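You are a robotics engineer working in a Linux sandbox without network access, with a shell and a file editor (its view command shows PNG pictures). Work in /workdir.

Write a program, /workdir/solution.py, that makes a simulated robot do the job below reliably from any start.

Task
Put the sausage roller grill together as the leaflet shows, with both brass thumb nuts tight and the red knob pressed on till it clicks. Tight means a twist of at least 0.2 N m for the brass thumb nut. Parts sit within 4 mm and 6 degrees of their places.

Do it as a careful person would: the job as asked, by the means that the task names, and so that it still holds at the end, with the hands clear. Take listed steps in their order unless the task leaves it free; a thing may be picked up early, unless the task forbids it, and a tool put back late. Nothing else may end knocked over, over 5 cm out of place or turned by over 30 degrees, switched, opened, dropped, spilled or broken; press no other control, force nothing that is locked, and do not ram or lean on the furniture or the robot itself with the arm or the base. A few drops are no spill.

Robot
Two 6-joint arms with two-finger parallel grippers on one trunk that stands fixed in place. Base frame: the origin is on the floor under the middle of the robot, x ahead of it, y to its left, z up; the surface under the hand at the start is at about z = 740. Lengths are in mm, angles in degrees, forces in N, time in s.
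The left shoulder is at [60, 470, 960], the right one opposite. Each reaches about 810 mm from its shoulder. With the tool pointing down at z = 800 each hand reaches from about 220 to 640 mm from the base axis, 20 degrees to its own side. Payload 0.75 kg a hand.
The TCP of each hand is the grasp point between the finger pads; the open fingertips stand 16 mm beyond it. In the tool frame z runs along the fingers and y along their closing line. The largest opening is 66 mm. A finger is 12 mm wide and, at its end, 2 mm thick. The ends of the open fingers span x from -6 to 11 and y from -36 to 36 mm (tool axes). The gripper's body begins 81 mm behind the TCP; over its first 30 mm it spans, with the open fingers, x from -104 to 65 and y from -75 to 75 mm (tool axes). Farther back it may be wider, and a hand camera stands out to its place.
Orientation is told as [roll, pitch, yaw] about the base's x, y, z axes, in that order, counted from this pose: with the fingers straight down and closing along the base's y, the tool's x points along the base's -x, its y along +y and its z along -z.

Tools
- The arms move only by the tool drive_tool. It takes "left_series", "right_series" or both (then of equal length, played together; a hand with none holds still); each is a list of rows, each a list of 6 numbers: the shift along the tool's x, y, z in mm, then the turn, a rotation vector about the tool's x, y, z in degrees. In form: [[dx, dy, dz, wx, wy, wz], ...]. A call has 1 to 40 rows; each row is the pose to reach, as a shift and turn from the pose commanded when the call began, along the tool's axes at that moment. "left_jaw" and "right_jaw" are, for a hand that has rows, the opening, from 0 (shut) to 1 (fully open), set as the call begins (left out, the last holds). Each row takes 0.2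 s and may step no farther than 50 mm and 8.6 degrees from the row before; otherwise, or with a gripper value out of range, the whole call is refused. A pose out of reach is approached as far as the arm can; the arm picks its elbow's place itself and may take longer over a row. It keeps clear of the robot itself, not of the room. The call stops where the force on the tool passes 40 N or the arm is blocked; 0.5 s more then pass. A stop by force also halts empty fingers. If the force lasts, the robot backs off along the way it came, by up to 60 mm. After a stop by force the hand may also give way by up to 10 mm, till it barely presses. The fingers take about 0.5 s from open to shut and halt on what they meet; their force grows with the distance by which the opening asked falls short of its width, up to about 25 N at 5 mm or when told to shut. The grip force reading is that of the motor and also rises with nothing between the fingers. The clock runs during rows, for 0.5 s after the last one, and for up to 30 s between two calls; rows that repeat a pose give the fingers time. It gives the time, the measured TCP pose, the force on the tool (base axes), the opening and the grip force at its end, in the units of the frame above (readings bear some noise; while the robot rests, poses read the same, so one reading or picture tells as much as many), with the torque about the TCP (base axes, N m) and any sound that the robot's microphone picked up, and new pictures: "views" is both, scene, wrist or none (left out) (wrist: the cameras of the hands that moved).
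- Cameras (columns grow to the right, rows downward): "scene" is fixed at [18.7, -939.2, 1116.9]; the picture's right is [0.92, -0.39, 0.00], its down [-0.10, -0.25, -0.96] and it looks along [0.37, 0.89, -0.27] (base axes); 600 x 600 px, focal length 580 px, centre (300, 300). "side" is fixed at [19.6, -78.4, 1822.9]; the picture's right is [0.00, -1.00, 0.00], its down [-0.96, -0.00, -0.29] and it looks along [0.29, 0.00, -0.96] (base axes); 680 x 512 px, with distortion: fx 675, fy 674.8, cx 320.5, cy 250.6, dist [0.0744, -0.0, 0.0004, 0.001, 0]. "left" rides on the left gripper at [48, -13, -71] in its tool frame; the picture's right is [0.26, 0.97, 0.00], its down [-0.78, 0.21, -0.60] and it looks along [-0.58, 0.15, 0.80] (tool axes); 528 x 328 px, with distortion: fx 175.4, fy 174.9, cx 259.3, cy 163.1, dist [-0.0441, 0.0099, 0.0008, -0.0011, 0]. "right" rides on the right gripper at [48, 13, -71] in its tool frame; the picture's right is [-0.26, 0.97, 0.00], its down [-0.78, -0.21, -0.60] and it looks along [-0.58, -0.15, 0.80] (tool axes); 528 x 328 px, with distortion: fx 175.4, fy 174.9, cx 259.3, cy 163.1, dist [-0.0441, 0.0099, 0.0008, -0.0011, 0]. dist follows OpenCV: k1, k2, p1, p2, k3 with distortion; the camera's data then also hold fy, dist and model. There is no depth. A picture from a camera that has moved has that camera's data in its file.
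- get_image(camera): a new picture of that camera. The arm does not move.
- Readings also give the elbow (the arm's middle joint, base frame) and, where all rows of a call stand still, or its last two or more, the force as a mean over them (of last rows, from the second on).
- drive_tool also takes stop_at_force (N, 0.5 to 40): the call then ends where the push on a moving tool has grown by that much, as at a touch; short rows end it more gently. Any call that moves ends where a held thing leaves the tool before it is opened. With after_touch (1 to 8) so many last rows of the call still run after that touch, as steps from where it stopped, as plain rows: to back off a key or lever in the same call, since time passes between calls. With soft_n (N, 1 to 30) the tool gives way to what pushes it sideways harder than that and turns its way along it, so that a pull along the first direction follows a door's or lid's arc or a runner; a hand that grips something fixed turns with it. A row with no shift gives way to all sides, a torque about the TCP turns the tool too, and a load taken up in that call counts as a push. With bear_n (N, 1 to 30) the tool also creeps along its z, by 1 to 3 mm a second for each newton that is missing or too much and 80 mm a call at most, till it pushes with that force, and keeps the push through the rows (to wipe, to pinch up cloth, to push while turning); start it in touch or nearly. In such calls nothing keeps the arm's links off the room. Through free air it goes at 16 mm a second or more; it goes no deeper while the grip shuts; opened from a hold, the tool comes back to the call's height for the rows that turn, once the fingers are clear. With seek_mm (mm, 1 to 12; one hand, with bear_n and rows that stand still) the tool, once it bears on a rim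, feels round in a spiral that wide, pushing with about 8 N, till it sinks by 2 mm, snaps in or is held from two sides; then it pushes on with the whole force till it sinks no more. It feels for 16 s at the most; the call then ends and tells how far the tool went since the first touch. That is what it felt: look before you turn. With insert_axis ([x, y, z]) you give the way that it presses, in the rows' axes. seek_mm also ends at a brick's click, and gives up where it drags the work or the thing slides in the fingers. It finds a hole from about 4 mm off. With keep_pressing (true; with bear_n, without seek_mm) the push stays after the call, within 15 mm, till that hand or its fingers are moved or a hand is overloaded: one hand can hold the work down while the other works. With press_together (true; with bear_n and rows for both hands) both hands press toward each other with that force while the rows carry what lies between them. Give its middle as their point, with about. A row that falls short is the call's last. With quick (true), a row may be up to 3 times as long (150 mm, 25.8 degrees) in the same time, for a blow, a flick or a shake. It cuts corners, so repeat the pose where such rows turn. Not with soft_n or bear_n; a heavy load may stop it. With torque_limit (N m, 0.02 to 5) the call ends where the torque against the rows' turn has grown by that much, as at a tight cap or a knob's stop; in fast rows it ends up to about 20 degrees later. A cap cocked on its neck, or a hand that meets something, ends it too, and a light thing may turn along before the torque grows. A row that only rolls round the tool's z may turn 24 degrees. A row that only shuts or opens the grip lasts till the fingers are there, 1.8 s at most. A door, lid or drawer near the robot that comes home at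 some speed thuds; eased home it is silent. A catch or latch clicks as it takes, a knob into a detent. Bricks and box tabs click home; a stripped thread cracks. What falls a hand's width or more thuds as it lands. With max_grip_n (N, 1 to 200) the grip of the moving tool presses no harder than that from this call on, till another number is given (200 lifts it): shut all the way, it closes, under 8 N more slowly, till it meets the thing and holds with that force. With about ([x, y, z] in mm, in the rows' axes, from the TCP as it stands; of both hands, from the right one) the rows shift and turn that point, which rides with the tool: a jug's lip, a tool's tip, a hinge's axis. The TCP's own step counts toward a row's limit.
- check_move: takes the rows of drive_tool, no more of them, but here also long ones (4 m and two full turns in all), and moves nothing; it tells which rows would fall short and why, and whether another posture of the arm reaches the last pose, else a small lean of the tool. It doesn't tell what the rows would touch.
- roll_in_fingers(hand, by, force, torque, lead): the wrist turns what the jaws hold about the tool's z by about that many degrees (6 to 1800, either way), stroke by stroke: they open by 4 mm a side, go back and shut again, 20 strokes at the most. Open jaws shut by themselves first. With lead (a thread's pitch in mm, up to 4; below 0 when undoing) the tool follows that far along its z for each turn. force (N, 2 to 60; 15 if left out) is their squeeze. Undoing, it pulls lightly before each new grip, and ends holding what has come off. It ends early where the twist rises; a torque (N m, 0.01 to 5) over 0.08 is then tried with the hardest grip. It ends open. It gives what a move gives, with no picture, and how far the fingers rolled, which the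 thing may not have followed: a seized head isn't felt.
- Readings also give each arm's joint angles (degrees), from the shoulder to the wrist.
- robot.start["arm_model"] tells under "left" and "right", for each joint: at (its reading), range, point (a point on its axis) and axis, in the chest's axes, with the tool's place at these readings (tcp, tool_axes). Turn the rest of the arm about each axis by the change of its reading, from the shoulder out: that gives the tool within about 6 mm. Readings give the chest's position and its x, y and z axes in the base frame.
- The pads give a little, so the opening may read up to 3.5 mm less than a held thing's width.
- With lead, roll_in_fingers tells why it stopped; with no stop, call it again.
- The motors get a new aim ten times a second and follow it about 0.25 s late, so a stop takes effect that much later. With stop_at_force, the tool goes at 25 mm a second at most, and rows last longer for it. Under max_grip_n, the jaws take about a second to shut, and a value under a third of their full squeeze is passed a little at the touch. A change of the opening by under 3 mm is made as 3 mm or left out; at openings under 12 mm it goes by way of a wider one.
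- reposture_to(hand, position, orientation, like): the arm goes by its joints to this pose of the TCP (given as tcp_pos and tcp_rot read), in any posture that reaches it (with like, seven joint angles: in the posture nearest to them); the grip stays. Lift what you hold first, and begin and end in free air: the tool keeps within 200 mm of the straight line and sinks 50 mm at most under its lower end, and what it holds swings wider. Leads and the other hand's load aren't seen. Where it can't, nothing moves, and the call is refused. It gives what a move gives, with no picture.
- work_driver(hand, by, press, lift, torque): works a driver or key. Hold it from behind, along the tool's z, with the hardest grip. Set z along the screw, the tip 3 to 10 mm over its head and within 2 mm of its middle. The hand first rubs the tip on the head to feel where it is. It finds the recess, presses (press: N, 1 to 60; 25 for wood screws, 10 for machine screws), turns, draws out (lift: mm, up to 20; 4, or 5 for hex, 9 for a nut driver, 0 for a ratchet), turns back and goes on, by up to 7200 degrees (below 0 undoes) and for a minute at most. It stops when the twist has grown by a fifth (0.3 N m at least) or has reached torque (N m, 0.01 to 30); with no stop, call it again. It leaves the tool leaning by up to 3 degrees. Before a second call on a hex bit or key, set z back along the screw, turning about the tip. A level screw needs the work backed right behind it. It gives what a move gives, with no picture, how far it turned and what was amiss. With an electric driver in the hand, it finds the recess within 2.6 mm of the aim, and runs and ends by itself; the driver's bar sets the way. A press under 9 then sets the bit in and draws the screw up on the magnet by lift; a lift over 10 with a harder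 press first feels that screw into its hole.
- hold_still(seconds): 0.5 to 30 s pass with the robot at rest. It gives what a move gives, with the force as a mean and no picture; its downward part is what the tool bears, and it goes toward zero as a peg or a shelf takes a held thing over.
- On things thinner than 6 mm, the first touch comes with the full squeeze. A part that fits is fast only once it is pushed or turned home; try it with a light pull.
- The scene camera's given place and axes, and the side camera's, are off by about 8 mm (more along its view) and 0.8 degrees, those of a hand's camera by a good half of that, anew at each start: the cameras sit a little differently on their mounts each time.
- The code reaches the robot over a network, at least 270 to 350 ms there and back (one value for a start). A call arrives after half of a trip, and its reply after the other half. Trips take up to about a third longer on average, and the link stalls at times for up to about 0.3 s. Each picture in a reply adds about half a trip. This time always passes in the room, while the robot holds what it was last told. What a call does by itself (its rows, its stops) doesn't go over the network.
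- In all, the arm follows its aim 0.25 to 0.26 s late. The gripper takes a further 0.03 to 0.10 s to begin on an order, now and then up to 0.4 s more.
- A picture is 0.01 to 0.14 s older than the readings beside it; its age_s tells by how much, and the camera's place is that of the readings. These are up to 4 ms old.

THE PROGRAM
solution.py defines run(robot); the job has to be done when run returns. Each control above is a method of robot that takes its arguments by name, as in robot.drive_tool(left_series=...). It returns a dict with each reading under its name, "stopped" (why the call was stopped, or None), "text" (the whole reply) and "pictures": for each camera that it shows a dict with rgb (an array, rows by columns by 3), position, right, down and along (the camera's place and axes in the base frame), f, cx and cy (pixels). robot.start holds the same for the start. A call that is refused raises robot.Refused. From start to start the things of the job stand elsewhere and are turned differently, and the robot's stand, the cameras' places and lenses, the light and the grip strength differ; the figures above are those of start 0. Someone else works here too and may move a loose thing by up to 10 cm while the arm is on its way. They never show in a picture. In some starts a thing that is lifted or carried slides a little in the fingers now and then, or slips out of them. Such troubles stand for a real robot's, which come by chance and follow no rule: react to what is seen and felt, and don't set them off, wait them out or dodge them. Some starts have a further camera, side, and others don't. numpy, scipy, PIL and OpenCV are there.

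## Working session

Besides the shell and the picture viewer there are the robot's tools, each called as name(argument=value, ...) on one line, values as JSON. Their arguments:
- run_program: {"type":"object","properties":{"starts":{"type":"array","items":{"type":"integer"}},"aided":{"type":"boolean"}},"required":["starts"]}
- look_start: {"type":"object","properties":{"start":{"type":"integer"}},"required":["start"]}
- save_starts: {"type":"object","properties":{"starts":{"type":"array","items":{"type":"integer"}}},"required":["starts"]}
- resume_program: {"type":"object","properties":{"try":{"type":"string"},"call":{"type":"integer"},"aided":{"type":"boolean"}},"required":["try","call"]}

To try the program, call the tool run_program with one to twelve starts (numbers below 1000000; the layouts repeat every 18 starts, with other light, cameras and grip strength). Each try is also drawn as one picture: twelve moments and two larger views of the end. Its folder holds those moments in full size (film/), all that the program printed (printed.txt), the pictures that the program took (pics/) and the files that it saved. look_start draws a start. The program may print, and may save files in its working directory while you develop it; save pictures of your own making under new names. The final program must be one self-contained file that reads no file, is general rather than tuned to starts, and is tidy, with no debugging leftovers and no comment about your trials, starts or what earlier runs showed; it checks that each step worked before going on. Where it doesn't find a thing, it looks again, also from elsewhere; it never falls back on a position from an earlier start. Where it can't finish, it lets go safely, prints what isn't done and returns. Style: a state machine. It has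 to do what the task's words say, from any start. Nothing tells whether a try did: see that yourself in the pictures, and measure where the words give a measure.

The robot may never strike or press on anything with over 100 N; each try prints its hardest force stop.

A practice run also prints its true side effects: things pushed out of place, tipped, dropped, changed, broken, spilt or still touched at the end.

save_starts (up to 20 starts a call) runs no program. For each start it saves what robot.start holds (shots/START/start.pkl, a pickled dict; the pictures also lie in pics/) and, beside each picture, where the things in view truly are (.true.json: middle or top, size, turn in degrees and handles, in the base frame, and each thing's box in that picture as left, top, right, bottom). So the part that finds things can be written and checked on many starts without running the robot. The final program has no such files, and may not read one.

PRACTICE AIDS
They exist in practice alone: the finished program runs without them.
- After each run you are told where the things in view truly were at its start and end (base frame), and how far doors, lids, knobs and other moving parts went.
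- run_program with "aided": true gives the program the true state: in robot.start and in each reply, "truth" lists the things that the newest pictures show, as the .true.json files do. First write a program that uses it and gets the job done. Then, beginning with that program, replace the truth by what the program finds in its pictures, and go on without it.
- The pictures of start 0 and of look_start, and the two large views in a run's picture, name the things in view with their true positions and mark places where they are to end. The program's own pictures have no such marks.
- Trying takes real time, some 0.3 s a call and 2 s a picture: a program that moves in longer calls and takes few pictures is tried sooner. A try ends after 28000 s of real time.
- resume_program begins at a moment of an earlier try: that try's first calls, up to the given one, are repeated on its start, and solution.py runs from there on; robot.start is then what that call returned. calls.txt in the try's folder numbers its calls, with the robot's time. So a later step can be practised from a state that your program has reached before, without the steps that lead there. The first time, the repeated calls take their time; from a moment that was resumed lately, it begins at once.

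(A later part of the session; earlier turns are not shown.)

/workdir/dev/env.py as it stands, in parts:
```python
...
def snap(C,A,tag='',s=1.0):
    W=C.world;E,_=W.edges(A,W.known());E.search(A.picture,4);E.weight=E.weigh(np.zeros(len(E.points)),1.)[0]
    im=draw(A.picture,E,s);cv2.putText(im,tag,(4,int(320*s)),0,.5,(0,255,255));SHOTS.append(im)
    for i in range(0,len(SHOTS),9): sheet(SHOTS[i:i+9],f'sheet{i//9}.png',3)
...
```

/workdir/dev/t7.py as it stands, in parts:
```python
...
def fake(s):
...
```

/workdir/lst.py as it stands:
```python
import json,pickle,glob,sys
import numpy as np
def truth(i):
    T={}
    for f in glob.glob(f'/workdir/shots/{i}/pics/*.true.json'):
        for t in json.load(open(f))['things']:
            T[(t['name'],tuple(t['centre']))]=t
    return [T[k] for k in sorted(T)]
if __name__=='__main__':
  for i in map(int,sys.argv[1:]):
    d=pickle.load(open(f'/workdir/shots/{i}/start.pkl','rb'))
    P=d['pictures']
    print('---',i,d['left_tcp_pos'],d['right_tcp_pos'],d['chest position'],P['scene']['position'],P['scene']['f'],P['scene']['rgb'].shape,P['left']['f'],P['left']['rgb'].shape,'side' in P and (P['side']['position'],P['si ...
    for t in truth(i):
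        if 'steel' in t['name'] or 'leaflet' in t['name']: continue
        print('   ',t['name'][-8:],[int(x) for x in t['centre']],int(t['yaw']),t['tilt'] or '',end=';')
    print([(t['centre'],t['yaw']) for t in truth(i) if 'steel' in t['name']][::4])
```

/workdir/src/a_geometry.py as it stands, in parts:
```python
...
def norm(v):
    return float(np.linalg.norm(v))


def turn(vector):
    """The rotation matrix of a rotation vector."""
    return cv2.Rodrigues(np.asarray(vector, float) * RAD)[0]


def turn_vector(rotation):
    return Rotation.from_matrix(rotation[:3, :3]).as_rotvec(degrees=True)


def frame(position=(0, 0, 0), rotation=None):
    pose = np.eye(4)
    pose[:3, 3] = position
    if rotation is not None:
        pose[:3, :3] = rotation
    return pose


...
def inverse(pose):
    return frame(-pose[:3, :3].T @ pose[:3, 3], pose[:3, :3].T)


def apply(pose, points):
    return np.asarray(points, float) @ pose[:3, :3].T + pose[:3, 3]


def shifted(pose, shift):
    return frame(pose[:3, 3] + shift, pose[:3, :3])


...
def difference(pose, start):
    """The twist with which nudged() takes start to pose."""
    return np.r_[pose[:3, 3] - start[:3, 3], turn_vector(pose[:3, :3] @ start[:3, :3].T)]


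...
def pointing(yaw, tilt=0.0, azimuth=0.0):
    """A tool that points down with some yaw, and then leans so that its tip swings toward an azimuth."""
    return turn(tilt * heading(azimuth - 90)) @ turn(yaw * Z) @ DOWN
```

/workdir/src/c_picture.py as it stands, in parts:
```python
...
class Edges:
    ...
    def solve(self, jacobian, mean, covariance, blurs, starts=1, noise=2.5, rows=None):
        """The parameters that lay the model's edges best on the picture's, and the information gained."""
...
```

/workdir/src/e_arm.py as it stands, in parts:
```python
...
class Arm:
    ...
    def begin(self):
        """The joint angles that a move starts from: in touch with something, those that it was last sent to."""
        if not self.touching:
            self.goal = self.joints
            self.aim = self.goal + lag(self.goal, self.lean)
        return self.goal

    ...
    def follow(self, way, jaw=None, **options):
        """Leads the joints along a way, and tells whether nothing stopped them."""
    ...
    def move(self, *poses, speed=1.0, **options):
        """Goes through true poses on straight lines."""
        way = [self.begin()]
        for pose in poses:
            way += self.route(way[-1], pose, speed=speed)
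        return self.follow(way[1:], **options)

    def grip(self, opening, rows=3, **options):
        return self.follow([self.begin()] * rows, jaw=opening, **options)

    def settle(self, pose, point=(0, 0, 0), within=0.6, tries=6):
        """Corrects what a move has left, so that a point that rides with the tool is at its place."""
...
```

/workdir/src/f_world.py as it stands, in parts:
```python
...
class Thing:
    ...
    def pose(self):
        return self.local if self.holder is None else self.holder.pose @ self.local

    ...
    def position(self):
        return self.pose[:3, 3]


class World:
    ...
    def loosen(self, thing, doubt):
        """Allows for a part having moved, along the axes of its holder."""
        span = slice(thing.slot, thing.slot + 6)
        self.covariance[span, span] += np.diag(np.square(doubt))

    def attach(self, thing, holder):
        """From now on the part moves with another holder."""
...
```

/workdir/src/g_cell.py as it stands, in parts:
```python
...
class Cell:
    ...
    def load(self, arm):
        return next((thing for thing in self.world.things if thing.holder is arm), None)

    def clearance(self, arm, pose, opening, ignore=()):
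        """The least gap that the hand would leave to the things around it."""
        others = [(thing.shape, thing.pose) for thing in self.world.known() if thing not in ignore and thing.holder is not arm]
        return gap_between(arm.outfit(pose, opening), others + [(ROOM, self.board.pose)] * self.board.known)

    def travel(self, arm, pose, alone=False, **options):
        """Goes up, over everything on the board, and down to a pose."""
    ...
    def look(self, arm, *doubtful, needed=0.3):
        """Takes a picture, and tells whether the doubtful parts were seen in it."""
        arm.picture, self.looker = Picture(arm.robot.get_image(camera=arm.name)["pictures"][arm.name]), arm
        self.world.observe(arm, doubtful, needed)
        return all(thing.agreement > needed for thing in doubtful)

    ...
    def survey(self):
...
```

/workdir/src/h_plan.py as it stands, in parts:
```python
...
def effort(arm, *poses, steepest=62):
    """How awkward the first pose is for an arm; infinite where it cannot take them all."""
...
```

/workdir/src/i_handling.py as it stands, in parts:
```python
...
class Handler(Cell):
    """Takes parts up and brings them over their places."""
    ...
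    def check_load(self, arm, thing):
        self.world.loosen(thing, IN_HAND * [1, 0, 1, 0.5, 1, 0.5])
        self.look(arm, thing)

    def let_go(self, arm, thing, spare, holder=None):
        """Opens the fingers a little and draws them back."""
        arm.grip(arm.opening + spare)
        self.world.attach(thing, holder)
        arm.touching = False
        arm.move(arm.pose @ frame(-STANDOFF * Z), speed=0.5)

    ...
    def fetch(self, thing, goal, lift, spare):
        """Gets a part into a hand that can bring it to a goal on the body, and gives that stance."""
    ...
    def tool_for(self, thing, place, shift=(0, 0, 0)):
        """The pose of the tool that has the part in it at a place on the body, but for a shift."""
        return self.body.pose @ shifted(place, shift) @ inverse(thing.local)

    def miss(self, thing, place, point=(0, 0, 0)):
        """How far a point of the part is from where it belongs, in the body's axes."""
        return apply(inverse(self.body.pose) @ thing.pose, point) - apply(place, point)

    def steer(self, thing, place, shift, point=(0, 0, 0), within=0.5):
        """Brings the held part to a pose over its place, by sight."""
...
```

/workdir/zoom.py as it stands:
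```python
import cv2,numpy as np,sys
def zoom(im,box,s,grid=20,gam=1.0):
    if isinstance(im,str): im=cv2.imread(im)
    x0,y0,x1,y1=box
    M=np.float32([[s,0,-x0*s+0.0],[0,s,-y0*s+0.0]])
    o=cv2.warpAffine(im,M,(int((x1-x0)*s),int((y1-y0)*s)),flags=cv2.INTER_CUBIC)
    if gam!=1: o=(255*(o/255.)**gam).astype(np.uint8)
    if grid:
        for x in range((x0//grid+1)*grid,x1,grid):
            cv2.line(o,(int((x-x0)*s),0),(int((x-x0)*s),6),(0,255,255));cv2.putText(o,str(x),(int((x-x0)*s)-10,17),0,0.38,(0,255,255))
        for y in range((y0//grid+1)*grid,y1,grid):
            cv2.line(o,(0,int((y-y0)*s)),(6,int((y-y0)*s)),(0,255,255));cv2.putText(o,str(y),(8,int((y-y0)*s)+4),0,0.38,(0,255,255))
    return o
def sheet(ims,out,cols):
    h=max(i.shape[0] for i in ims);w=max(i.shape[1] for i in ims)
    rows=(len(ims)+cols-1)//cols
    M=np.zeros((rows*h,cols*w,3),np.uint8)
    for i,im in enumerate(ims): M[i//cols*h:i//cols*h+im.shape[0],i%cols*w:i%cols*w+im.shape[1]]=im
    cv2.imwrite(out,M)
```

View /workdir/start0/pics/000_scene.png

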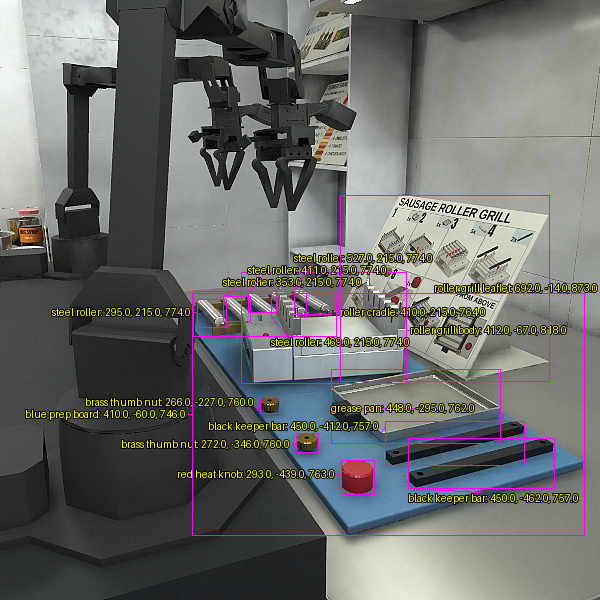

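```bash
cd /workdir; cat >> dev/env.py <<'EOF'
class Rec:
    def __init__(s,robot,n=0):
        s.r=robot;s.start=robot.start;s.Refused=robot.Refused;s.n=n;s.f=open('log.pkl','wb');pickle.dump(('start',{},robot.start),s.f)
    def __getattr__(s,n):
        def f(**k):
            s.n+=1;r=getattr(s.r,n)(**k);pickle.dump((n,k,r),s.f);s.f.flush();return r
        return f
def _shared():
    d={('S',k):v for k,v in SHAPES.items()}
    return d
def save(robot,tag,obj):
    ids={id(v):k for k,v in _shared().items()};ids[id(robot)]='robot'
    class P(pickle.Pickler):
        def persistent_id(s,o): return ids.get(id(o))
    with open(f'cp_{tag}.pkl','wb') as f: P(f).dump((robot.n,obj))
    print('checkpoint',tag,'call',robot.n,flush=True)
def resume(robot,run,tag):
    sh=_shared();sh['robot']=robot
    class U(pickle.Unpickler):
        def persistent_load(s,k): return sh[k]
    n,obj=U(open(glob.glob(f'/workdir/runs/{run}*/cp_{tag}.pkl')[0],'rb')).load()
    if robot is not None: robot.n=n
    return obj
def extra(reply): return [l.strip() for l in reply['text'].split('\n') if l.strip() and not l.strip().startswith(('left_','right_','t:','chest'))]
EOF
cat > solution.py <<'EOF'
import sys;sys.path.insert(0,'/workdir/dev')
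from env import *
def run(robot):
    robot=Rec(robot)
    C=Handler(robot);L,R=C.arms;W=C.world;B=C.body
    C.survey();print('survey',R.reply['t']);save(robot,'survey',C)
    def low(t,st,hs,pt=(0,0,0)):
        A=st.arm
        for h in hs:
            A.move(C.tool_for(t,st.place,(0,0,h)),speed=.12);a=C.miss(t,st.place,pt);C.check_load(A,t);print('  low',h,a.round(1),C.miss(t,st.place,pt).round(1),turn_vector(inverse(B.pose)@t.pose@inverse(st.place)).round(1),A.force.round())
    def up(t,st,h):
        A=st.arm;C.travel(A,C.tool_for(t,st.place,(0,0,h)));C.check_load(A,t);print('local',difference(inverse(t.local),st.grip.pose).round(1),A.opening)
    def end(t,st,sp):
        A=st.arm;C.let_go(A,t,sp,B);W.loosen(t,(1,1,2,1,1,1));C.look(A,t);print('  end',C.miss(t,st.place).round(1),t.agreement,A.reply['t'])
    t=W.all('bar')[0];st=C.fetch(t,frame((0,-52.5,108)),32,8);pt=apply(inverse(st.place),(-90,-52.5,108))
    up(t,st,32);C.steer(t,st.place,(0,0,27),pt,.4);low(t,st,(17,0),pt);end(t,st,8)
    save(robot,'bar',C)
    t=min(W.all('nut'),key=lambda n:n.position[1]);print(t.pose);st=C.fetch(t,frame((-90,-52.5,118.5)),22,8)
    up(t,st,22);C.steer(t,st.place,(0,0,16),within=.4);snap(C,R,'over',2)
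    save(robot,'over',(C,t,st))
EOF
```

```text
(no output)
```

run_program(starts=[15])

```text
start 15: the program ran to its end; ended at 172 s after 83 calls; force stops 0; side effects: grill nut is still touched; picture: runs/019_start15/film.png
truly, at the start (base frame, mm): roller grill body middle [470.0, -111.0, 818.0], turned -90.0 degrees; grease pan middle [498.0, -345.0, 762.0], turned -90.0 degrees; steel roller middle [345.0, 165.0, 774.0], turned -90.0 degrees; steel roller middle [403.0, 165.0, 774.0], turned -90.0 degrees; steel roller middle [461.0, 165.0, 774.0], turned -90.0 degrees; steel roller middle [519.0, 165.0, 774.0], turned -90.0 degrees; steel roller middle [577.0, 165.0, 774.0], turned -90.0 degrees; black keeper bar middle [500.0, -462.0, 757.0], turned -90.0 degrees; black keeper bar middle [500.0, -512.0, 757.0], turned -90.0 degrees; brass thumb nut middle [306.0, -206.0, 760.0], turned -54.0 degrees; brass thumb nut middle [339.0, -498.0, 760.0], turned -157.0 degrees; red heat knob middle [320.0, -426.0, 763.0], turned -163.0 degrees; roller cradle middle [460.0, 165.0, 764.0], turned -90.0 degrees; blue prep board middle [460.0, -110.0, 746.0], turned -90.0 degrees
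truly, at the end (base frame, mm): roller grill body middle [470.0, -110.0, 818.0], turned -90.0 degrees; grease pan middle [498.0, -345.0, 762.0], turned -90.0 degrees; steel roller middle [345.0, 165.0, 774.0], turned -90.0 degrees; steel roller middle [403.0, 165.0, 774.0], turned -90.0 degrees; steel roller middle [461.0, 165.0, 774.0], turned -90.0 degrees; steel roller middle [519.0, 165.0, 774.0], turned -90.0 degrees; steel roller middle [577.0, 165.0, 774.0], turned -90.0 degrees; black keeper bar middle [471.0, -163.0, 865.0], turned -90.0 degrees; black keeper bar middle [500.0, -512.0, 757.0], turned -90.0 degrees; brass thumb nut middle [306.0, -206.0, 760.0], turned -54.0 degrees; brass thumb nut middle [380.0, -163.0, 896.0], turned -110.0 degrees; red heat knob middle [320.0, -426.0, 763.0], turned -163.0 degrees; blue prep board middle [460.0, -110.0, 746.0], turned -90.0 degrees; roller cradle middle [460.0, 165.0, 764.0], turned -90.0 degrees; roller grill leaflet middle [741.0, -72.0, 873.0], turned -88.0 degrees
survey 47.0
checkpoint survey call 19
plan bar [('r', 0, [3.0, 0.0, 18.0]), ('r', 0, [3.0, 0.0, 18.0])]
local [-0.3  0.  -0.2  0.6  0.1  0.1] 15.0
  steer [2.4 3.7 7.1] [-1.  -0.1 -0.2] 0.82/122 0.59/199
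  steer [0.1 0.4 0.7] [-0.6  0.  -0.6] 0.80/127 0.58/208
  steer [-0.9  0.3 -0.6] [-0.6  0.3 -0.5] 0.79/130 0.59/199
  steer [ 0.1 -0.4 -0.9] [-0.4 -0.1  0.2] 0.79/132 0.53/197
  low 17 [-0.2  0.4 19.6] [ 0.6  1.  20.4] [-0.   0.5  0.2] [-0.  1.  3.]
  low 0 [0.3 1.5 2.2] [0.7 1.3 2.6] [-0.3  0.1 -0.3] [1. 1. 5.]
  end [0.8 0.1 0.5] 0.8391611698017838 108.0
checkpoint bar call 63
[[   0.87    0.      0.5   325.07]
 [   0.5    -0.     -0.87 -477.77]
 [  -0.      1.     -0.    765.06]
 [   0.      0.      0.      1.  ]]
plan nut [('r', 30, [-8.0, 0.0, 16.0]), ('r', 60, [-8.0, 0.0, 16.0]), ('r', 0, [0.0, 0.0, 20.0]), ('r', 0, [0.0, 0.0, 20.0])]
plan nut [('r', 0, [0.0, 0.0, 20.0]), ('r', 0, [0.0, 0.0, 20.0])]
local [-0.   0.4 -0.4 -0.4  1.4 -0. ] 25.4
  steer [ 2.7 -0.7  9.8] [ 0.8 -0.6  0.1] 0.60/54 0.67/216
  steer [-0.   0.4 -0.1] [ 0.2 -0.8 -0.3] 0.58/54 0.66/207
checkpoint over call 83
```

```bash
cd /workdir; cat > solution.py <<'EOF'
import sys;sys.path.insert(0,'/workdir/dev')
from env import *
def run(robot):
    robot=Rec(robot)
    C,t,st=resume(robot,'019','over');L,R=C.arms;W=C.world;B=C.body
    def show(tag):
        r=R.reply;T=inverse(B.pose)@R.pose
        print(tag,r['t'],(T[:3,3]-st.place[:3,3]).round(1),'q5',R.joints[5].round(1),'lag',(R.aim-R.joints).round(1),'F',R.force,'M',r['right_ft_torque'],'w',R.opening,r['right_finger_force'],extra(r))
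    show('over')
    R.move(C.tool_for(t,st.place,(0,0,9)),speed=.12);show('low');C.check_load(R,t);print(C.miss(t,st.place))
    def spin(T,a,n=8.):
        k=int(abs(a)/n)+1
        way=[R.begin()]+[R.solve(frame(T[:3,3],turn(-a*i/k*Z)@T[:3,:3])) for i in range(1,k+1)]
        return way[1:]
    def at(z,q5):
        T=B.pose@frame(st.place[:3,3]+z*Z,st.place[:3,:3]@st.grip.pose[:3,:3])
        for _ in range(3): T=frame(T[:3,3],turn((R.solve(T)[5]-q5)*Z)@T[:3,:3])
        return T
    z=20+10
    q=R.joints[5]
    for k in range(10):
        R.follow(spin(at(z,q),(150-q)/2));show('  half');R.follow(spin(at(z,(150+q)/2),(150-q)/2));show('  turned')
        C.check_load(R,t);print('nut',C.miss(t,st.place).round(1),t.agreement)
        R.grip(38);W.attach(t,B);W.loosen(t,(.5,.5,1,1,1,1));C.look(R,t);m=C.miss(t,st.place);print('free',m.round(1),t.agreement,turn_vector(inverse(B.pose)@t.pose@inverse(st.place)).round(1))
        if k in(0,4,9): snap(C,R,str(k))
        z=20+m[2];q=-150
        R.follow(spin(at(z,150),-300));R.settle(at(z,q));C.look(R);R.settle(at(z,q));show('back');R.grip(0,rows=4);W.attach(t,R);show('shut');z-=1
EOF
```

```text
(no output)
```

resume_program(try="019_start15", call=83)

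```text
start 15: the program ran to its end; ended at 474 s after 137 calls; force stops 0; side effects: none; picture: runs/020_start15/film.png
truly, at the start (base frame, mm): roller grill body middle [470.0, -111.0, 818.0], turned -90.0 degrees; grease pan middle [498.0, -345.0, 762.0], turned -90.0 degrees; steel roller middle [345.0, 165.0, 774.0], turned -90.0 degrees; steel roller middle [403.0, 165.0, 774.0], turned -90.0 degrees; steel roller middle [461.0, 165.0, 774.0], turned -90.0 degrees; steel roller middle [519.0, 165.0, 774.0], turned -90.0 degrees; steel roller middle [577.0, 165.0, 774.0], turned -90.0 degrees; black keeper bar middle [500.0, -462.0, 757.0], turned -90.0 degrees; black keeper bar middle [500.0, -512.0, 757.0], turned -90.0 degrees; brass thumb nut middle [306.0, -206.0, 760.0], turned -54.0 degrees; brass thumb nut middle [339.0, -498.0, 760.0], turned -157.0 degrees; red heat knob middle [320.0, -426.0, 763.0], turned -163.0 degrees; roller cradle middle [460.0, 165.0, 764.0], turned -90.0 degrees; blue prep board middle [460.0, -110.0, 746.0], turned -90.0 degrees
truly, at the end (base frame, mm): roller grill body middle [443.0, -93.0, 818.0], turned -102.0 degrees; grease pan middle [498.0, -343.0, 762.0], turned -90.0 degrees; steel roller middle [345.0, 167.0, 774.0], turned -90.0 degrees; steel roller middle [403.0, 167.0, 774.0], turned -90.0 degrees; steel roller middle [461.0, 167.0, 774.0], turned -90.0 degrees; steel roller middle [519.0, 167.0, 774.0], turned -90.0 degrees; steel roller middle [577.0, 167.0, 774.0], turned -90.0 degrees; black keeper bar middle [433.0, -145.0, 865.0], turned -102.0 degrees; black keeper bar middle [500.0, -510.0, 757.0], turned -90.0 degrees; brass thumb nut middle [306.0, -204.0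, 760.0], turned -54.0 degrees; brass thumb nut middle [344.0, -125.0, 879.0], turned 62.0 degrees; red heat knob middle [320.0, -424.0, 763.0], turned -163.0 degrees; blue prep board middle [460.0, -108.0, 746.0], turned -90.0 degrees; roller cradle middle [461.0, 167.0, 764.0], turned -90.0 degrees; roller grill leaflet middle [741.0, -72.0, 873.0], turned -88.0 degrees
z of: [20.0, -320.0]"]
nut [-0.6 -0.2 -0.4] 0.6017611010921324
free [-1.  -0.7 -1. ] 0.5518519392702999 [  0.5  -0.2 -82.7]
back 397.7 [-0.3 -0.1 19.1] q5 -150.2 lag [ 0.2 -0.2 -0.8  0.  -0.  -0.3] F [-5.5 -5.6  0.7] M [-0.03, -0.01, 0.03] w 38.2 0.1 ["right joints allow a turn about the tool's z of: [320.0, -20.0]"]
shut 399.6 [ 0.1  0.1 19.1] q5 -150.2 lag [ 0.1 -0.3 -0.7  0.2 -0.  -0.2] F [-6.08 -5.86  0.04] M [0.19, -0.17, -0.02] w 25.2 32.9 ["right joints allow a turn about the tool's z of: [320.0, -20.0]"]
  half 404.6 [-0.2 -0.3 18.6] q5 -2.5 lag [-0.  -1.4 -0.5 -0.1  0.2  2.4] F [ 6.9  5.6 -1.8] M [0.02, 0.07, 0.37] w 25.2 32.8 ["right joints allow a turn about the tool's z of: [170.0, -170.0]"]
  turned 409.0 [-11.1  14.9  19.4] q5 116.1 lag [0. 0. 0. 0. 0. 0.] F [-2.  -1.7 -0.6] M [0.04, -0.16, 0.03] w 0.0 24.5 ["right joints allow a turn about the tool's z of: [60.0, -290.0]", 'stopped in row 16 (right hand): the held thing left the tool; the commanded pose is now the measured one']
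nut [-10.3  15.7  -0.2] 0.0005065182504284754
free [-10.2  15.9   0.1] 0.010845310516174203 [ 1.6  1.1 12.1]
back 438.2 [ 3.1 -0.8 22.4] q5 -150.4 lag [ 0.4 -1.5 -0.6  0.4 -0.1  0.6] F [  2.2 -15.1  -6.2] M [-0.27, 0.12, 0.08] w 40.3 7.6 ["right joints allow a turn about the tool's z of: [320.0, -20.0]"]
shut 440.4 [-1.6  8.  23.3] q5 -148.3 lag [-0.7 -1.6 -0.7 -0.7  0.4 -1.9] F [  4.72 -11.51  -3.34] M [-0.25, 0.12, -0.33] w 22.1 32.8 ["right joints allow a turn about the tool's z of: [320.0, -20.0]"]
  half 443.7 [ 1.9 -5.7 23.3] q5 -76.1 lag [0. 0. 0. 0. 0. 0.] F [-1.  0. -2.] M [0.02, -0.08, -0.01] w 0.0 23.8 ["right joints allow a turn about the tool's z of: [250.0, -100.0]", 'stopped in row 10 (right hand): the held thing left the tool; the commanded pose is now the measured one']
  turned 450.1 [ 3.3 -8.1 19.6] q5 149.8 lag [ 1.  -1.3 -0.7  0.4 -0.2  0.6] F [-4.4 -6.2  0.7] M [-0.05, -0.02, 0.02] w 0.0 24.3 ["right joints allow a turn about the tool's z of: [20.0, -320.0]"]
nut [ -7.4 -12.5  -3.7] 0.021876045299686682
free [  5.4 -18.4  -2.3] 0.0012309067657182864 [-1.7  0.9 70.1]
back 470.9 [ 0.  -0.  17.3] q5 -149.8 lag [-0.2 -0.5  0.1 -0.1  0.  -0. ] F [1.7 3.3 6.4] M [0.23, -0.02, 0.03] w 38.4 0.2 ["right joints allow a turn about the tool's z of: [320.0, -20.0]"]
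shut 473.4 [ 1.  -4.2 15.4] q5 -149.5 lag [ 0.1 -0.4 -0.3  0.5 -0.3 -0.1] F [0.21 0.66 2.44] M [0.14, -0.02, -0.03] w 0.0 23.9 ["right joints allow a turn about the tool's z of: [320.0, -20.0]"]
```

```bash
cd /workdir; sed 's/\["right joints allow[^]]*\]"//' runs/020*/printed.txt | cut -c1-210 | head -50; grep -h "thread\|pitch" -r runs/020*/*.txt | head -3
```

```text
over 170.8 [-0.6  0.7 35.7] q5 11.4 lag [ 0.  -1.6 -0.4  0.1  0.2 -0.3] F [ 8.7  6.9 -1.8] M [-0.02, 0.14, 0.06] w 25.4 32.4 ]
low 172.6 [-0.3  1.2 29.8] q5 10.2 lag [-0.1 -0.1 -0.9 -0.1  0.1  0.3] F [-5.5 -4.6  1.2] M [-0.05, -0.01, 0.01] w 25.4 33.6 ]
[ 0.08  0.93 10.18]
  half 176.3 [-0.3 -0.  28. ] q5 80.2 lag [-0.2 -2.  -0.1 -0.  -0.2  0.1] F [ 8.4  7.8 -1.9] M [-0.11, 0.14, 0.04] w 25.4 32.7 ]
  turned 179.0 [-1.  -0.1 30.6] q5 149.7 lag [ 0.2 -1.5 -0.3 -0.3 -0.2  0.6] F [ 7.3  7.8 -1.7] M [-0.04, 0.04, -0.01] w 25.4 33.1 ]
nut [-1.6 -1.1 10.9] 0.6022392530283954
free [-0.9 -1.5 11.2] 0.23753239489959133 [  -0.1   -1.6 -139.6]
back 191.4 [ 0.2 -0.  30.7] q5 -149.7 lag [ 0.2 -1.8 -0.1 -0.  -0.2 -0.5] F [ 5.1  4.7 -1.7] M [0.07, 0.01, -0.07] w 38.4 0.1 ]
shut 193.9 [-0.1 -0.  31. ] q5 -150.5 lag [ 0.1 -1.6 -0.3 -0.1 -0.1  0.6] F [ 6.14  5.28 -0.26] M [-0.08, -0.03, 0.01] w 25.2 33.0 ]
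  half 198.8 [-0.6  0.  30.7] q5 0.1 lag [-0.2 -0.3  0.1  0.2 -0.7 -0.1] F [1.3 0.4 8.7] M [-0.18, 0.15, 0.08] w 25.2 33.0 ]
  turned 203.5 [-0.3  0.2 30.5] q5 150.2 lag [ 0.1 -1.4 -0.5 -0.1  0.3  0.1] F [1.6 1.4 0.2] M [0.05, -0.03, 0.01] w 25.2 32.7 ]
nut [1.3 0.6 8.6] 0.5067208156856542
free [1.3 1.  7.6] 0.5330754554449809 [  1.1  -1.9 -80.7]
back 221.2 [-0.1 -0.3 28.1] q5 -150.5 lag [ 0.2 -1.6 -0.9 -0.2 -0.2 -0.2] F [ 2.5  0.8 -3.7] M [-0.03, -0.08, 0.05] w 38.2 0.0 ]
shut 223.8 [-0.2  0.1 28.6] q5 -150.2 lag [ 0.1 -1.6 -0.8  0.  -0.1 -0.5] F [ 3.21  1.91 -0.93] M [0.07, 0.23, -0.03] w 25.2 32.7 ]
  half 228.6 [-0.1  0.2 27.9] q5 -0.1 lag [-0.2 -0.2  0.1  0.1 -0.5  0.1] F [2.2 1.8 9.7] M [-0.19, 0.12, 0.02] w 25.2 32.8 ]
  turned 233.3 [-0.5 -0.  27.4] q5 150.2 lag [ 0.1 -1.2 -0.7 -0.   0.5  0.2] F [2.3 2.8 0.3] M [0.03, 0.0, 0.02] w 25.2 33.5 ]
nut [0.1 0.9 4.8] 0.656713339809193
free [0.2 0.9 4.7] 0.6434113887478699 [  2.7  -1.9 -21.2]
back 248.1 [ 0.1 -0.3 24.8] q5 -150.1 lag [-0.1 -1.7 -0.2 -0.1 -0.2 -0.2] F [ 6.2  5.7 -2.3] M [0.04, -0.16, 0.01] w 38.2 0.0 ]
shut 250.6 [-0.2 -0.2 25.1] q5 -150.3 lag [-0.1 -1.5 -0.4 -0.2  0.1 -0. ] F [ 8.22  7.86 -0.69] M [-0.28, 0.07, 0.02] w 25.2 33.2 ]
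  half 255.2 [-0.3  0.  24.8] q5 0.0 lag [-0.1 -1.7  0.   0.  -0.5 -0. ] F [ 4.7  5.  -0.1] M [0.02, -0.01, 0.01] w 25.2 32.9 ]
  turned 259.9 [-0.1  0.3 24.4] q5 149.7 lag [ 0.2 -1.4 -0.4 -0.2  0.3  0.7] F [9.  7.2 0.6] M [-0.09, 0.28, 0.02] w 25.2 33.1 ]
nut [-0.6  1.2  3.6] 0.6182300987737562
free [-0.3  0.7  3.4] 0.5864464136777209 [ 2.5 -1.7 38.2]
back 282.0 [ 0.1  0.1 23.7] q5 -150.5 lag [ 0.2 -1.7 -0.8 -0.1 -0.1 -0.2] F [ 2.   1.6 -3.2] M [-0.03, -0.07, -0.01] w 38.2 0.1 ]
shut 283.9 [ 0.2 -0.2 23.9] q5 -150.5 lag [ 0.2 -1.6 -0.9 -0.2 -0.1 -0.2] F [ 2.85  1.81 -1.15] M [-0.14, 0.04, 0.02] w 25.2 33.3 ]
  half 288.7 [ 0.  -0.3 23.4] q5 -0.1 lag [-0.1 -1.7  0.   0.1 -0.5  0.1] F [8.1 6.  0.2] M [-0.09, 0.11, 0.05] w 25.2 33.2 ]
  turned 293.4 [-0.1  0.1 22.9] q5 150.5 lag [ 0.  -1.5 -0.3  0.1  0.1 -0.1] F [ 4.7  2.4 -0.2] M [-0.05, 0.18, -0.01] w 25.2 33.1 ]
nut [-1.   0.9  2.4] 0.6046780046321596
free [-1.   1.1  2.5] 0.6171780725443619 [ 2.6  0.1 97.3]
back 314.3 [ 0.  -0.1 21.8] q5 -150.4 lag [ 0.2 -0.3 -0.8 -0.1 -0.1 -0.2] F [-5.6 -6.2 -0.6] M [0.01, -0.08, -0.01] w 38.2 0.0 ]
shut 316.2 [ 0.2  0.  21.9] q5 -150.4 lag [ 0.2 -0.3 -0.8 -0.1 -0.1 -0.2] F [-5.55 -5.8   0.06] M [0.12, -0.14, 0.04] w 25.2 33.0 ]
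  half 321.1 [-0.7 -0.4 21.8] q5 -0.0 lag [-0.1 -1.6 -0.2 -0.  -0.2  0. ] F [5.9 5.3 0.6] M [-0.16, 0.18, 0.03] w 25.2 32.5 ]
  turned 325.8 [-0.3  0.6 21.5] q5 150.2 lag [ 0.  -1.7 -0.2 -0.  -0.   0.3] F [ 3.8  2.3 -6.8] M [0.07, 0.07, -0.01] w 25.2 32.9 ]
nut [-1.4  0.   1.2] 0.5936877549587545
free [-1.2  0.4  1.3] 0.6172740123527634 [  2.4   0.2 156.9]
back 343.3 [ 0.3  0.3 21. ] q5 -150.2 lag [-0.2 -1.8  0.  -0.2 -0.2 -0.2] F [ 7.7  7.3 -1.5] M [-0.14, 0.08, 0.06] w 38.2 0.0 ]
shut 345.8 [ 0.4  0.3 21.3] q5 -149.9 lag [-0.2 -1.6 -0.3 -0.   0.  -0.5] F [7.67 6.72 0.08] M [-0.01, 0.25, 0.02] w 25.2 33.2 ]
  half 350.5 [-0.9 -0.6 21. ] q5 -0.4 lag [-0.1 -1.5 -0.3  0.  -0.2  0.4] F [ 6.2  7.5 -1.1] M [-0.14, 0.01, 0.09] w 25.2 33.1 ]
  turned 355.2 [-0.3  0.8 20.6] q5 150.0 lag [ 0.1 -1.6 -0.2 -0.2 -0.   0.5] F [ 1.2  1.2 -2.6] M [0.07, 0.07, -0.01] w 25.2 33.2 ]
nut [-0.9 -0.1  0.4] 0.5832761790953336
free [-0.9  0.   0.2] 0.5722197819384456 [  -0.6   -0.4 -143.6]
back 370.1 [ 0.2 -0.3 19.5] q5 -149.5 lag [ 0.2 -1.7 -0.2 -0.1 -0.  -0.3] F [ 6.6  6.  -1.8] M [-0.05, 0.16, -0.01] w 38.2 0.1 ]
shut 372.6 [ 0.2  0.3 20.2] q5 -149.3 lag [ 0.1 -1.7 -0.  -0.1 -0.2  0.1] F [ 5.43  4.28 -0.69] M [-0.1, 0.01, 0.03] w 25.2 33.2 ]
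  half 377.4 [-0.3  0.1 19.6] q5 -0.4 lag [-0.1 -0.2 -0.1  0.  -0.3  0.3] F [0.4 0.7 7.3] M [-0.12, 0.22, 0.1] w 25.2 32.9 ]
  turned 382.0 [-0.4  0.3 19.2] q5 149.5 lag [ 0.1 -1.5 -0.5 -0.1  0.3  1. ] F [4.1 3.4 0. ] M [0.02, 0.14, 0.02] w 25.2 33.1 ]
nut [-0.6 -0.2 -0.4] 0.6017611010921324
free [-1.  -0.7 -1. ] 0.5518519392702999 [  0.5  -0.2 -82.7]
back 397.7 [-0.3 -0.1 19.1] q5 -150.2 lag [ 0.2 -0.2 -0.8  0.  -0.  -0.3] F [-5.5 -5.6  0.7] M [-0.03, -0.01, 0.03] w 38.2 0.1 ]
```

```bash
cd /workdir; grep -n "39[0-9]\.\|40[0-9]\." runs/020*/calls.txt; cat > solution.py <<'EOF'
import sys;sys.path.insert(0,'/workdir/dev')
from env import *
def run(robot):
    def show(r): print(r['t'],r['right_tcp_pos'],r['right_joint angles'][6],'F',r['right_contact_force'],'M',r['right_ft_torque'],r['right_gripper_width'],r['right_finger_force'],extra(r)[1:])
    show(robot.start)
    for k in range(26):
        r=robot.drive_tool(right_series=[[0,0,0,0,0,4],[0,0,0,0,0,8]]);show(r)
EOF
```

```text
179:179 393.1 s drive_tool
180:180 394.4 s drive_tool
181:181 395.7 s drive_tool
182:182 396.1 s get_image
183:183 397.7 s drive_tool
184:184 399.6 s drive_tool
185:185 404.6 s drive_tool
186:186 409.0 s drive_tool
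187:187 409.3 s get_image
```

resume_program(try="020_start15", call=184)

```text
start 15: the program ran to its end; ended at 433 s after 26 calls; force stops 0; side effects: grill nut is still touched; picture: runs/021_start15/film.png
truly, at the start (base frame, mm): roller grill body middle [470.0, -111.0, 818.0], turned -90.0 degrees; grease pan middle [498.0, -345.0, 762.0], turned -90.0 degrees; steel roller middle [345.0, 165.0, 774.0], turned -90.0 degrees; steel roller middle [403.0, 165.0, 774.0], turned -90.0 degrees; steel roller middle [461.0, 165.0, 774.0], turned -90.0 degrees; steel roller middle [519.0, 165.0, 774.0], turned -90.0 degrees; steel roller middle [577.0, 165.0, 774.0], turned -90.0 degrees; black keeper bar middle [500.0, -462.0, 757.0], turned -90.0 degrees; black keeper bar middle [500.0, -512.0, 757.0], turned -90.0 degrees; brass thumb nut middle [306.0, -206.0, 760.0], turned -54.0 degrees; brass thumb nut middle [339.0, -498.0, 760.0], turned -157.0 degrees; red heat knob middle [320.0, -426.0, 763.0], turned -163.0 degrees; roller cradle middle [460.0, 165.0, 764.0], turned -90.0 degrees; blue prep board middle [460.0, -110.0, 746.0], turned -90.0 degrees
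truly, at the end (base frame, mm): roller grill body middle [470.0, -110.0, 818.0], turned -90.0 degrees; grease pan middle [498.0, -345.0, 762.0], turned -90.0 degrees; steel roller middle [345.0, 165.0, 774.0], turned -90.0 degrees; steel roller middle [403.0, 165.0, 774.0], turned -90.0 degrees; steel roller middle [461.0, 165.0, 774.0], turned -90.0 degrees; steel roller middle [519.0, 165.0, 774.0], turned -90.0 degrees; steel roller middle [577.0, 165.0, 774.0], turned -90.0 degrees; black keeper bar middle [471.0, -163.0, 865.0], turned -90.0 degrees; black keeper bar middle [500.0, -512.0, 757.0], turned -90.0 degrees; brass thumb nut middle [306.0, -206.0, 760.0], turned -54.0 degrees; brass thumb nut middle [380.0, -163.0, 879.0], turned 21.0 degrees; red heat knob middle [320.0, -426.0, 763.0], turned -163.0 degrees; blue prep board middle [460.0, -110.0, 746.0], turned -90.0 degrees; roller cradle middle [460.0, 165.0, 764.0], turned -90.0 degrees; roller grill leaflet middle [741.0, -72.0, 873.0], turned -88.0 degrees
399.6 [376.8, -164.3, 893.8] -150.2 F [-6.6, -5.6, 0.6] M [0.16, -0.19, -0.03] 25.2 32.7 []
401.0 [376.8, -164.3, 893.8] -142.7 F [-6.4, -5.1, 0.1] M [0.14, -0.09, -0.05] 25.2 33.0 []
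402.2 [376.8, -164.3, 893.8] -134.6 F [-5.9, -6.4, -0.3] M [0.13, -0.02, -0.03] 25.2 32.6 []
403.5 [376.8, -164.4, 893.8] -126.8 F [-6.0, -6.2, 0.8] M [0.22, -0.09, 0.02] 25.2 32.8 []
404.8 [376.8, -164.4, 893.7] -118.9 F [-5.7, -6.8, 0.1] M [0.24, -0.12, 0.03] 25.2 33.0 []
406.1 [376.8, -164.4, 893.7] -110.9 F [-3.4, -4.5, 1.7] M [0.06, 0.09, 0.04] 25.2 32.9 []
407.3 [376.8, -164.4, 893.7] -102.9 F [-2.2, -2.7, 3.1] M [-0.07, 0.24, 0.05] 25.2 32.7 []
408.7 [376.8, -164.4, 893.7] -94.8 F [-2.3, -2.8, 3.9] M [-0.15, 0.31, 0.03] 25.2 32.7 []
409.9 [376.8, -164.5, 893.6] -86.8 F [-3.0, -3.2, 1.8] M [-0.1, 0.17, 0.03] 25.2 32.8 []
411.2 [376.8, -164.5, 893.6] -78.7 F [-2.3, -3.0, 3.8] M [-0.04, 0.16, 0.0] 25.2 33.5 []
412.4 [376.7, -164.5, 893.6] -70.9 F [-1.5, -2.7, 4.3] M [-0.03, 0.18, 0.07] 25.2 32.9 []
413.7 [376.7, -164.5, 893.5] -62.8 F [-2.4, -3.6, 3.5] M [-0.03, 0.14, 0.04] 25.2 33.4 []
415.0 [376.8, -164.5, 893.5] -55.0 F [1.5, 0.5, 6.6] M [-0.2, 0.3, 0.04] 25.2 33.1 []
416.3 [376.6, -164.5, 893.5] -46.9 F [-4.7, -4.8, 2.5] M [0.09, 0.02, 0.04] 25.2 33.1 []
417.5 [376.6, -164.5, 893.4] -38.9 F [-1.8, -3.3, 3.1] M [-0.09, 0.27, 0.1] 25.2 33.0 []
418.8 [376.6, -164.5, 893.4] -30.9 F [-1.0, -2.0, 5.0] M [-0.08, 0.29, 0.09] 25.2 33.3 []
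420.1 [376.6, -164.4, 893.4] -23.4 F [-0.9, -2.6, 4.6] M [-0.11, 0.3, 0.11] 25.2 33.2 []
421.4 [376.5, -164.4, 893.4] -15.7 F [-4.5, -4.9, 3.3] M [0.09, 0.07, 0.19] 25.2 33.4 []
422.6 [376.6, -164.4, 893.3] -8.2 F [-2.7, -2.9, 3.9] M [-0.09, 0.13, 0.2] 25.2 32.9 []
424.1 [376.6, -164.2, 893.3] -0.9 F [-6.5, -6.0, 0.7] M [0.07, 0.06, 0.36] 25.2 33.6 []
425.4 [376.8, -164.4, 893.1] 6.4 F [-3.0, -4.0, 4.7] M [0.09, 0.08, 0.48] 25.4 33.1 []
426.7 [375.3, -165.0, 893.0] 14.8 F [-5.1, -5.5, 5.6] M [0.18, -0.05, 0.37] 25.7 32.7 []
427.9 [373.7, -164.8, 893.1] 22.6 F [-5.5, -7.3, 7.2] M [0.2, 0.0, 0.45] 25.4 32.7 []
429.2 [372.2, -164.5, 893.3] 31.0 F [-5.8, -7.0, 7.9] M [0.1, -0.02, 0.41] 25.0 32.8 []
430.5 [373.6, -164.0, 893.2] 39.7 F [-4.9, -5.0, 7.0] M [-0.24, 0.11, 0.24] 25.1 32.7 []
431.8 [373.1, -163.3, 893.2] 48.0 F [-7.5, -6.7, 4.5] M [0.12, -0.14, 0.24] 25.2 32.6 []
433.0 [372.8, -162.5, 893.2] 56.0 F [-4.1, -4.3, 6.5] M [-0.11, 0.11, 0.22] 25.0 33.2 []
```

```bash
cd /workdir
cat > dev/t10.py <<'EOF'
from t7 import *
for s in range(18):
    C=fake(s);B=C.body.pose;o=f'{s} '
    for n,p in (('studA',(-90,-52.5,0)),('studB',(-90,117.5,0)),('knob',(-45.3,-95,0)),('handle',(-106,32.5,0)),('back',(70,32.5,0)),('barA',(0,-52.5,0)),('barB',(0,117.5,0))):
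        q=apply(B,p);o+=f' {n} '+'/'.join(f'{norm((q-a.shoulder[:3,3])[:2]):.0f}' for a in C.arms)
    print(o)
for s in (11,14):
    C=fake(s);W=C.world;B=C.body.pose
    for b,y in zip(W.all('bar'),WALLS): W.put(b,B@frame((0,y,108)),np.ones(6))
    for b,y in zip(W.all('nut'),WALLS): W.put(b,B@frame((-90,y,118.5)),np.ones(6))
    k=W.all('knob')[0]
    for tipz,op in ((61+7,43),(66+14,41),(66+17,41),(82,0)):
        res=[]
        for arm in C.arms:
            for tilt,az,fl in itertools.product(range(10,62,3),range(-90,90,8),(0,180,90,270) if op==0 else (0,180)):
                Rm=pointing(az+fl,tilt,az);T=frame(apply(B,(-45.3,-95,tipz))-Rm@(3,0,16),Rm)
                if effort(arm,T,shifted(T,20*Z))<np.inf: res.append((round(C.clearance(arm,T,op,[k]),1),arm.name,tilt,az,fl))
        print(s,tipz,op,sorted(res)[-3:])
EOF
cd dev; export OMP_NUM_THREADS=1 OPENBLAS_NUM_THREADS=1; time python3 t10.py; python3 -c "
import pickle
d=pickle.load(open('/workdir/shots/0/start.pkl','rb'));print(d['arm_model']['right']['range'],d['arm_model']['right']['at'])"
```

```text
0  studA 543/596 studB 681/672 knob 543/540 handle 601/644 back 715/492 barA 605/512 barB 732/599
1  studA 691/514 studB 555/644 knob 751/520 handle 611/566 back 728/690 barA 743/582 barB 619/699
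2  studA 710/443 studB 563/574 knob 768/450 handle 627/495 back 729/619 barA 755/512 barB 619/628
3  studA 664/476 studB 522/615 knob 723/476 handle 582/534 back 692/648 barA 712/538 barB 583/665
4  studA 706/437 studB 558/569 knob 764/443 handle 623/490 back 723/613 barA 750/505 barB 613/623
5  studA 643/447 studB 494/592 knob 701/445 handle 560/509 back 658/616 barA 686/507 barB 548/638
6  studA 674/470 studB 530/606 knob 733/473 handle 592/526 back 698/643 barA 721/535 barB 589/657
7  studA 691/514 studB 555/643 knob 751/520 handle 611/566 back 728/690 barA 743/582 barB 618/699
8  studA 698/450 studB 552/583 knob 757/456 handle 616/504 back 718/625 barA 743/518 barB 608/636
9  studA 649/550 studB 519/685 knob 710/552 handle 571/606 back 694/723 barA 704/614 barB 586/737
10  studA 778/703 studB 882/594 knob 718/705 handle 840/658 back 708/534 barA 704/644 barB 817/522
11  studA 745/587 studB 727/422 knob 712/638 handle 747/500 back 572/563 barA 657/611 barB 637/455
12  studA 642/442 studB 490/586 knob 699/440 handle 558/504 back 653/612 barA 683/502 barB 542/633
13  studA 683/444 studB 537/583 knob 741/447 handle 601/502 back 704/618 barA 728/509 barB 594/633
14  studA 793/579 studB 732/426 knob 775/635 handle 774/494 back 612/588 barA 714/618 barB 646/478
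15  studA 710/443 studB 563/574 knob 768/450 handle 627/496 back 729/620 barA 755/512 barB 619/629
16  studA 778/462 studB 641/581 knob 838/476 handle 699/507 back 812/642 barA 830/537 barB 703/642
17  studA 552/570 studB 423/721 knob 612/560 handle 474/637 back 601/732 barA 607/622 barB 494/762
11 68 43 [(np.float64(-5.1), 'right', 55, 54, 0), (np.float64(-5.0), 'right', 13, 22, 180), (np.float64(-5.0), 'right', 58, 54, 0)]
11 80 41 [(np.float64(-0.1), 'left', 52, -82, 0), (np.float64(0.2), 'left', 49, -82, 180), (np.float64(2.6), 'left', 49, -82, 0)]
11 83 41 [(np.float64(2.9), 'left', 52, -82, 0), (np.float64(3.0), 'left', 46, -82, 180), (np.float64(3.3), 'left', 49, -82, 0)]
11 82 0 [(np.float64(5.9), 'left', 46, -74, 270), (np.float64(6.1), 'left', 37, -66, 90), (np.float64(6.1), 'left', 40, -74, 270)]
14 68 43 [(np.float64(-5.0), 'right', 13, 6, 180), (np.float64(-4.7), 'right', 13, 22, 180), (np.float64(-4.2), 'right', 13, 30, 0)]
14 80 41 [(np.float64(-2.3), 'right', 16, -2, 180), (np.float64(-2.1), 'right', 16, 30, 0), (np.float64(-1.4), 'right', 13, 22, 180)]
14 83 41 [(np.float64(-0.8), 'right', 16, 30, 0), (np.float64(-0.7), 'right', 16, 22, 0), (np.float64(0.2), 'right', 13, 22, 180)]
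14 82 0 [(np.float64(4.7), 'right', 13, 46, 90), (np.float64(5.0), 'right', 13, 14, 180), (np.float64(6.4), 'right', 16, 6, 0)]
[[-175.0, 175.0], [-104.0, 70.0], [0.0, 0.0], [2.0, 178.0], [-175.0, 175.0], [-105.0, 126.0], [-175.0, 175.0]] [51.42, 13.51, 0.0, 75.88, 0.14, 91.48, 51.08]
real	0m20.122s
user	0m19.784s
sys	0m0.248s
```

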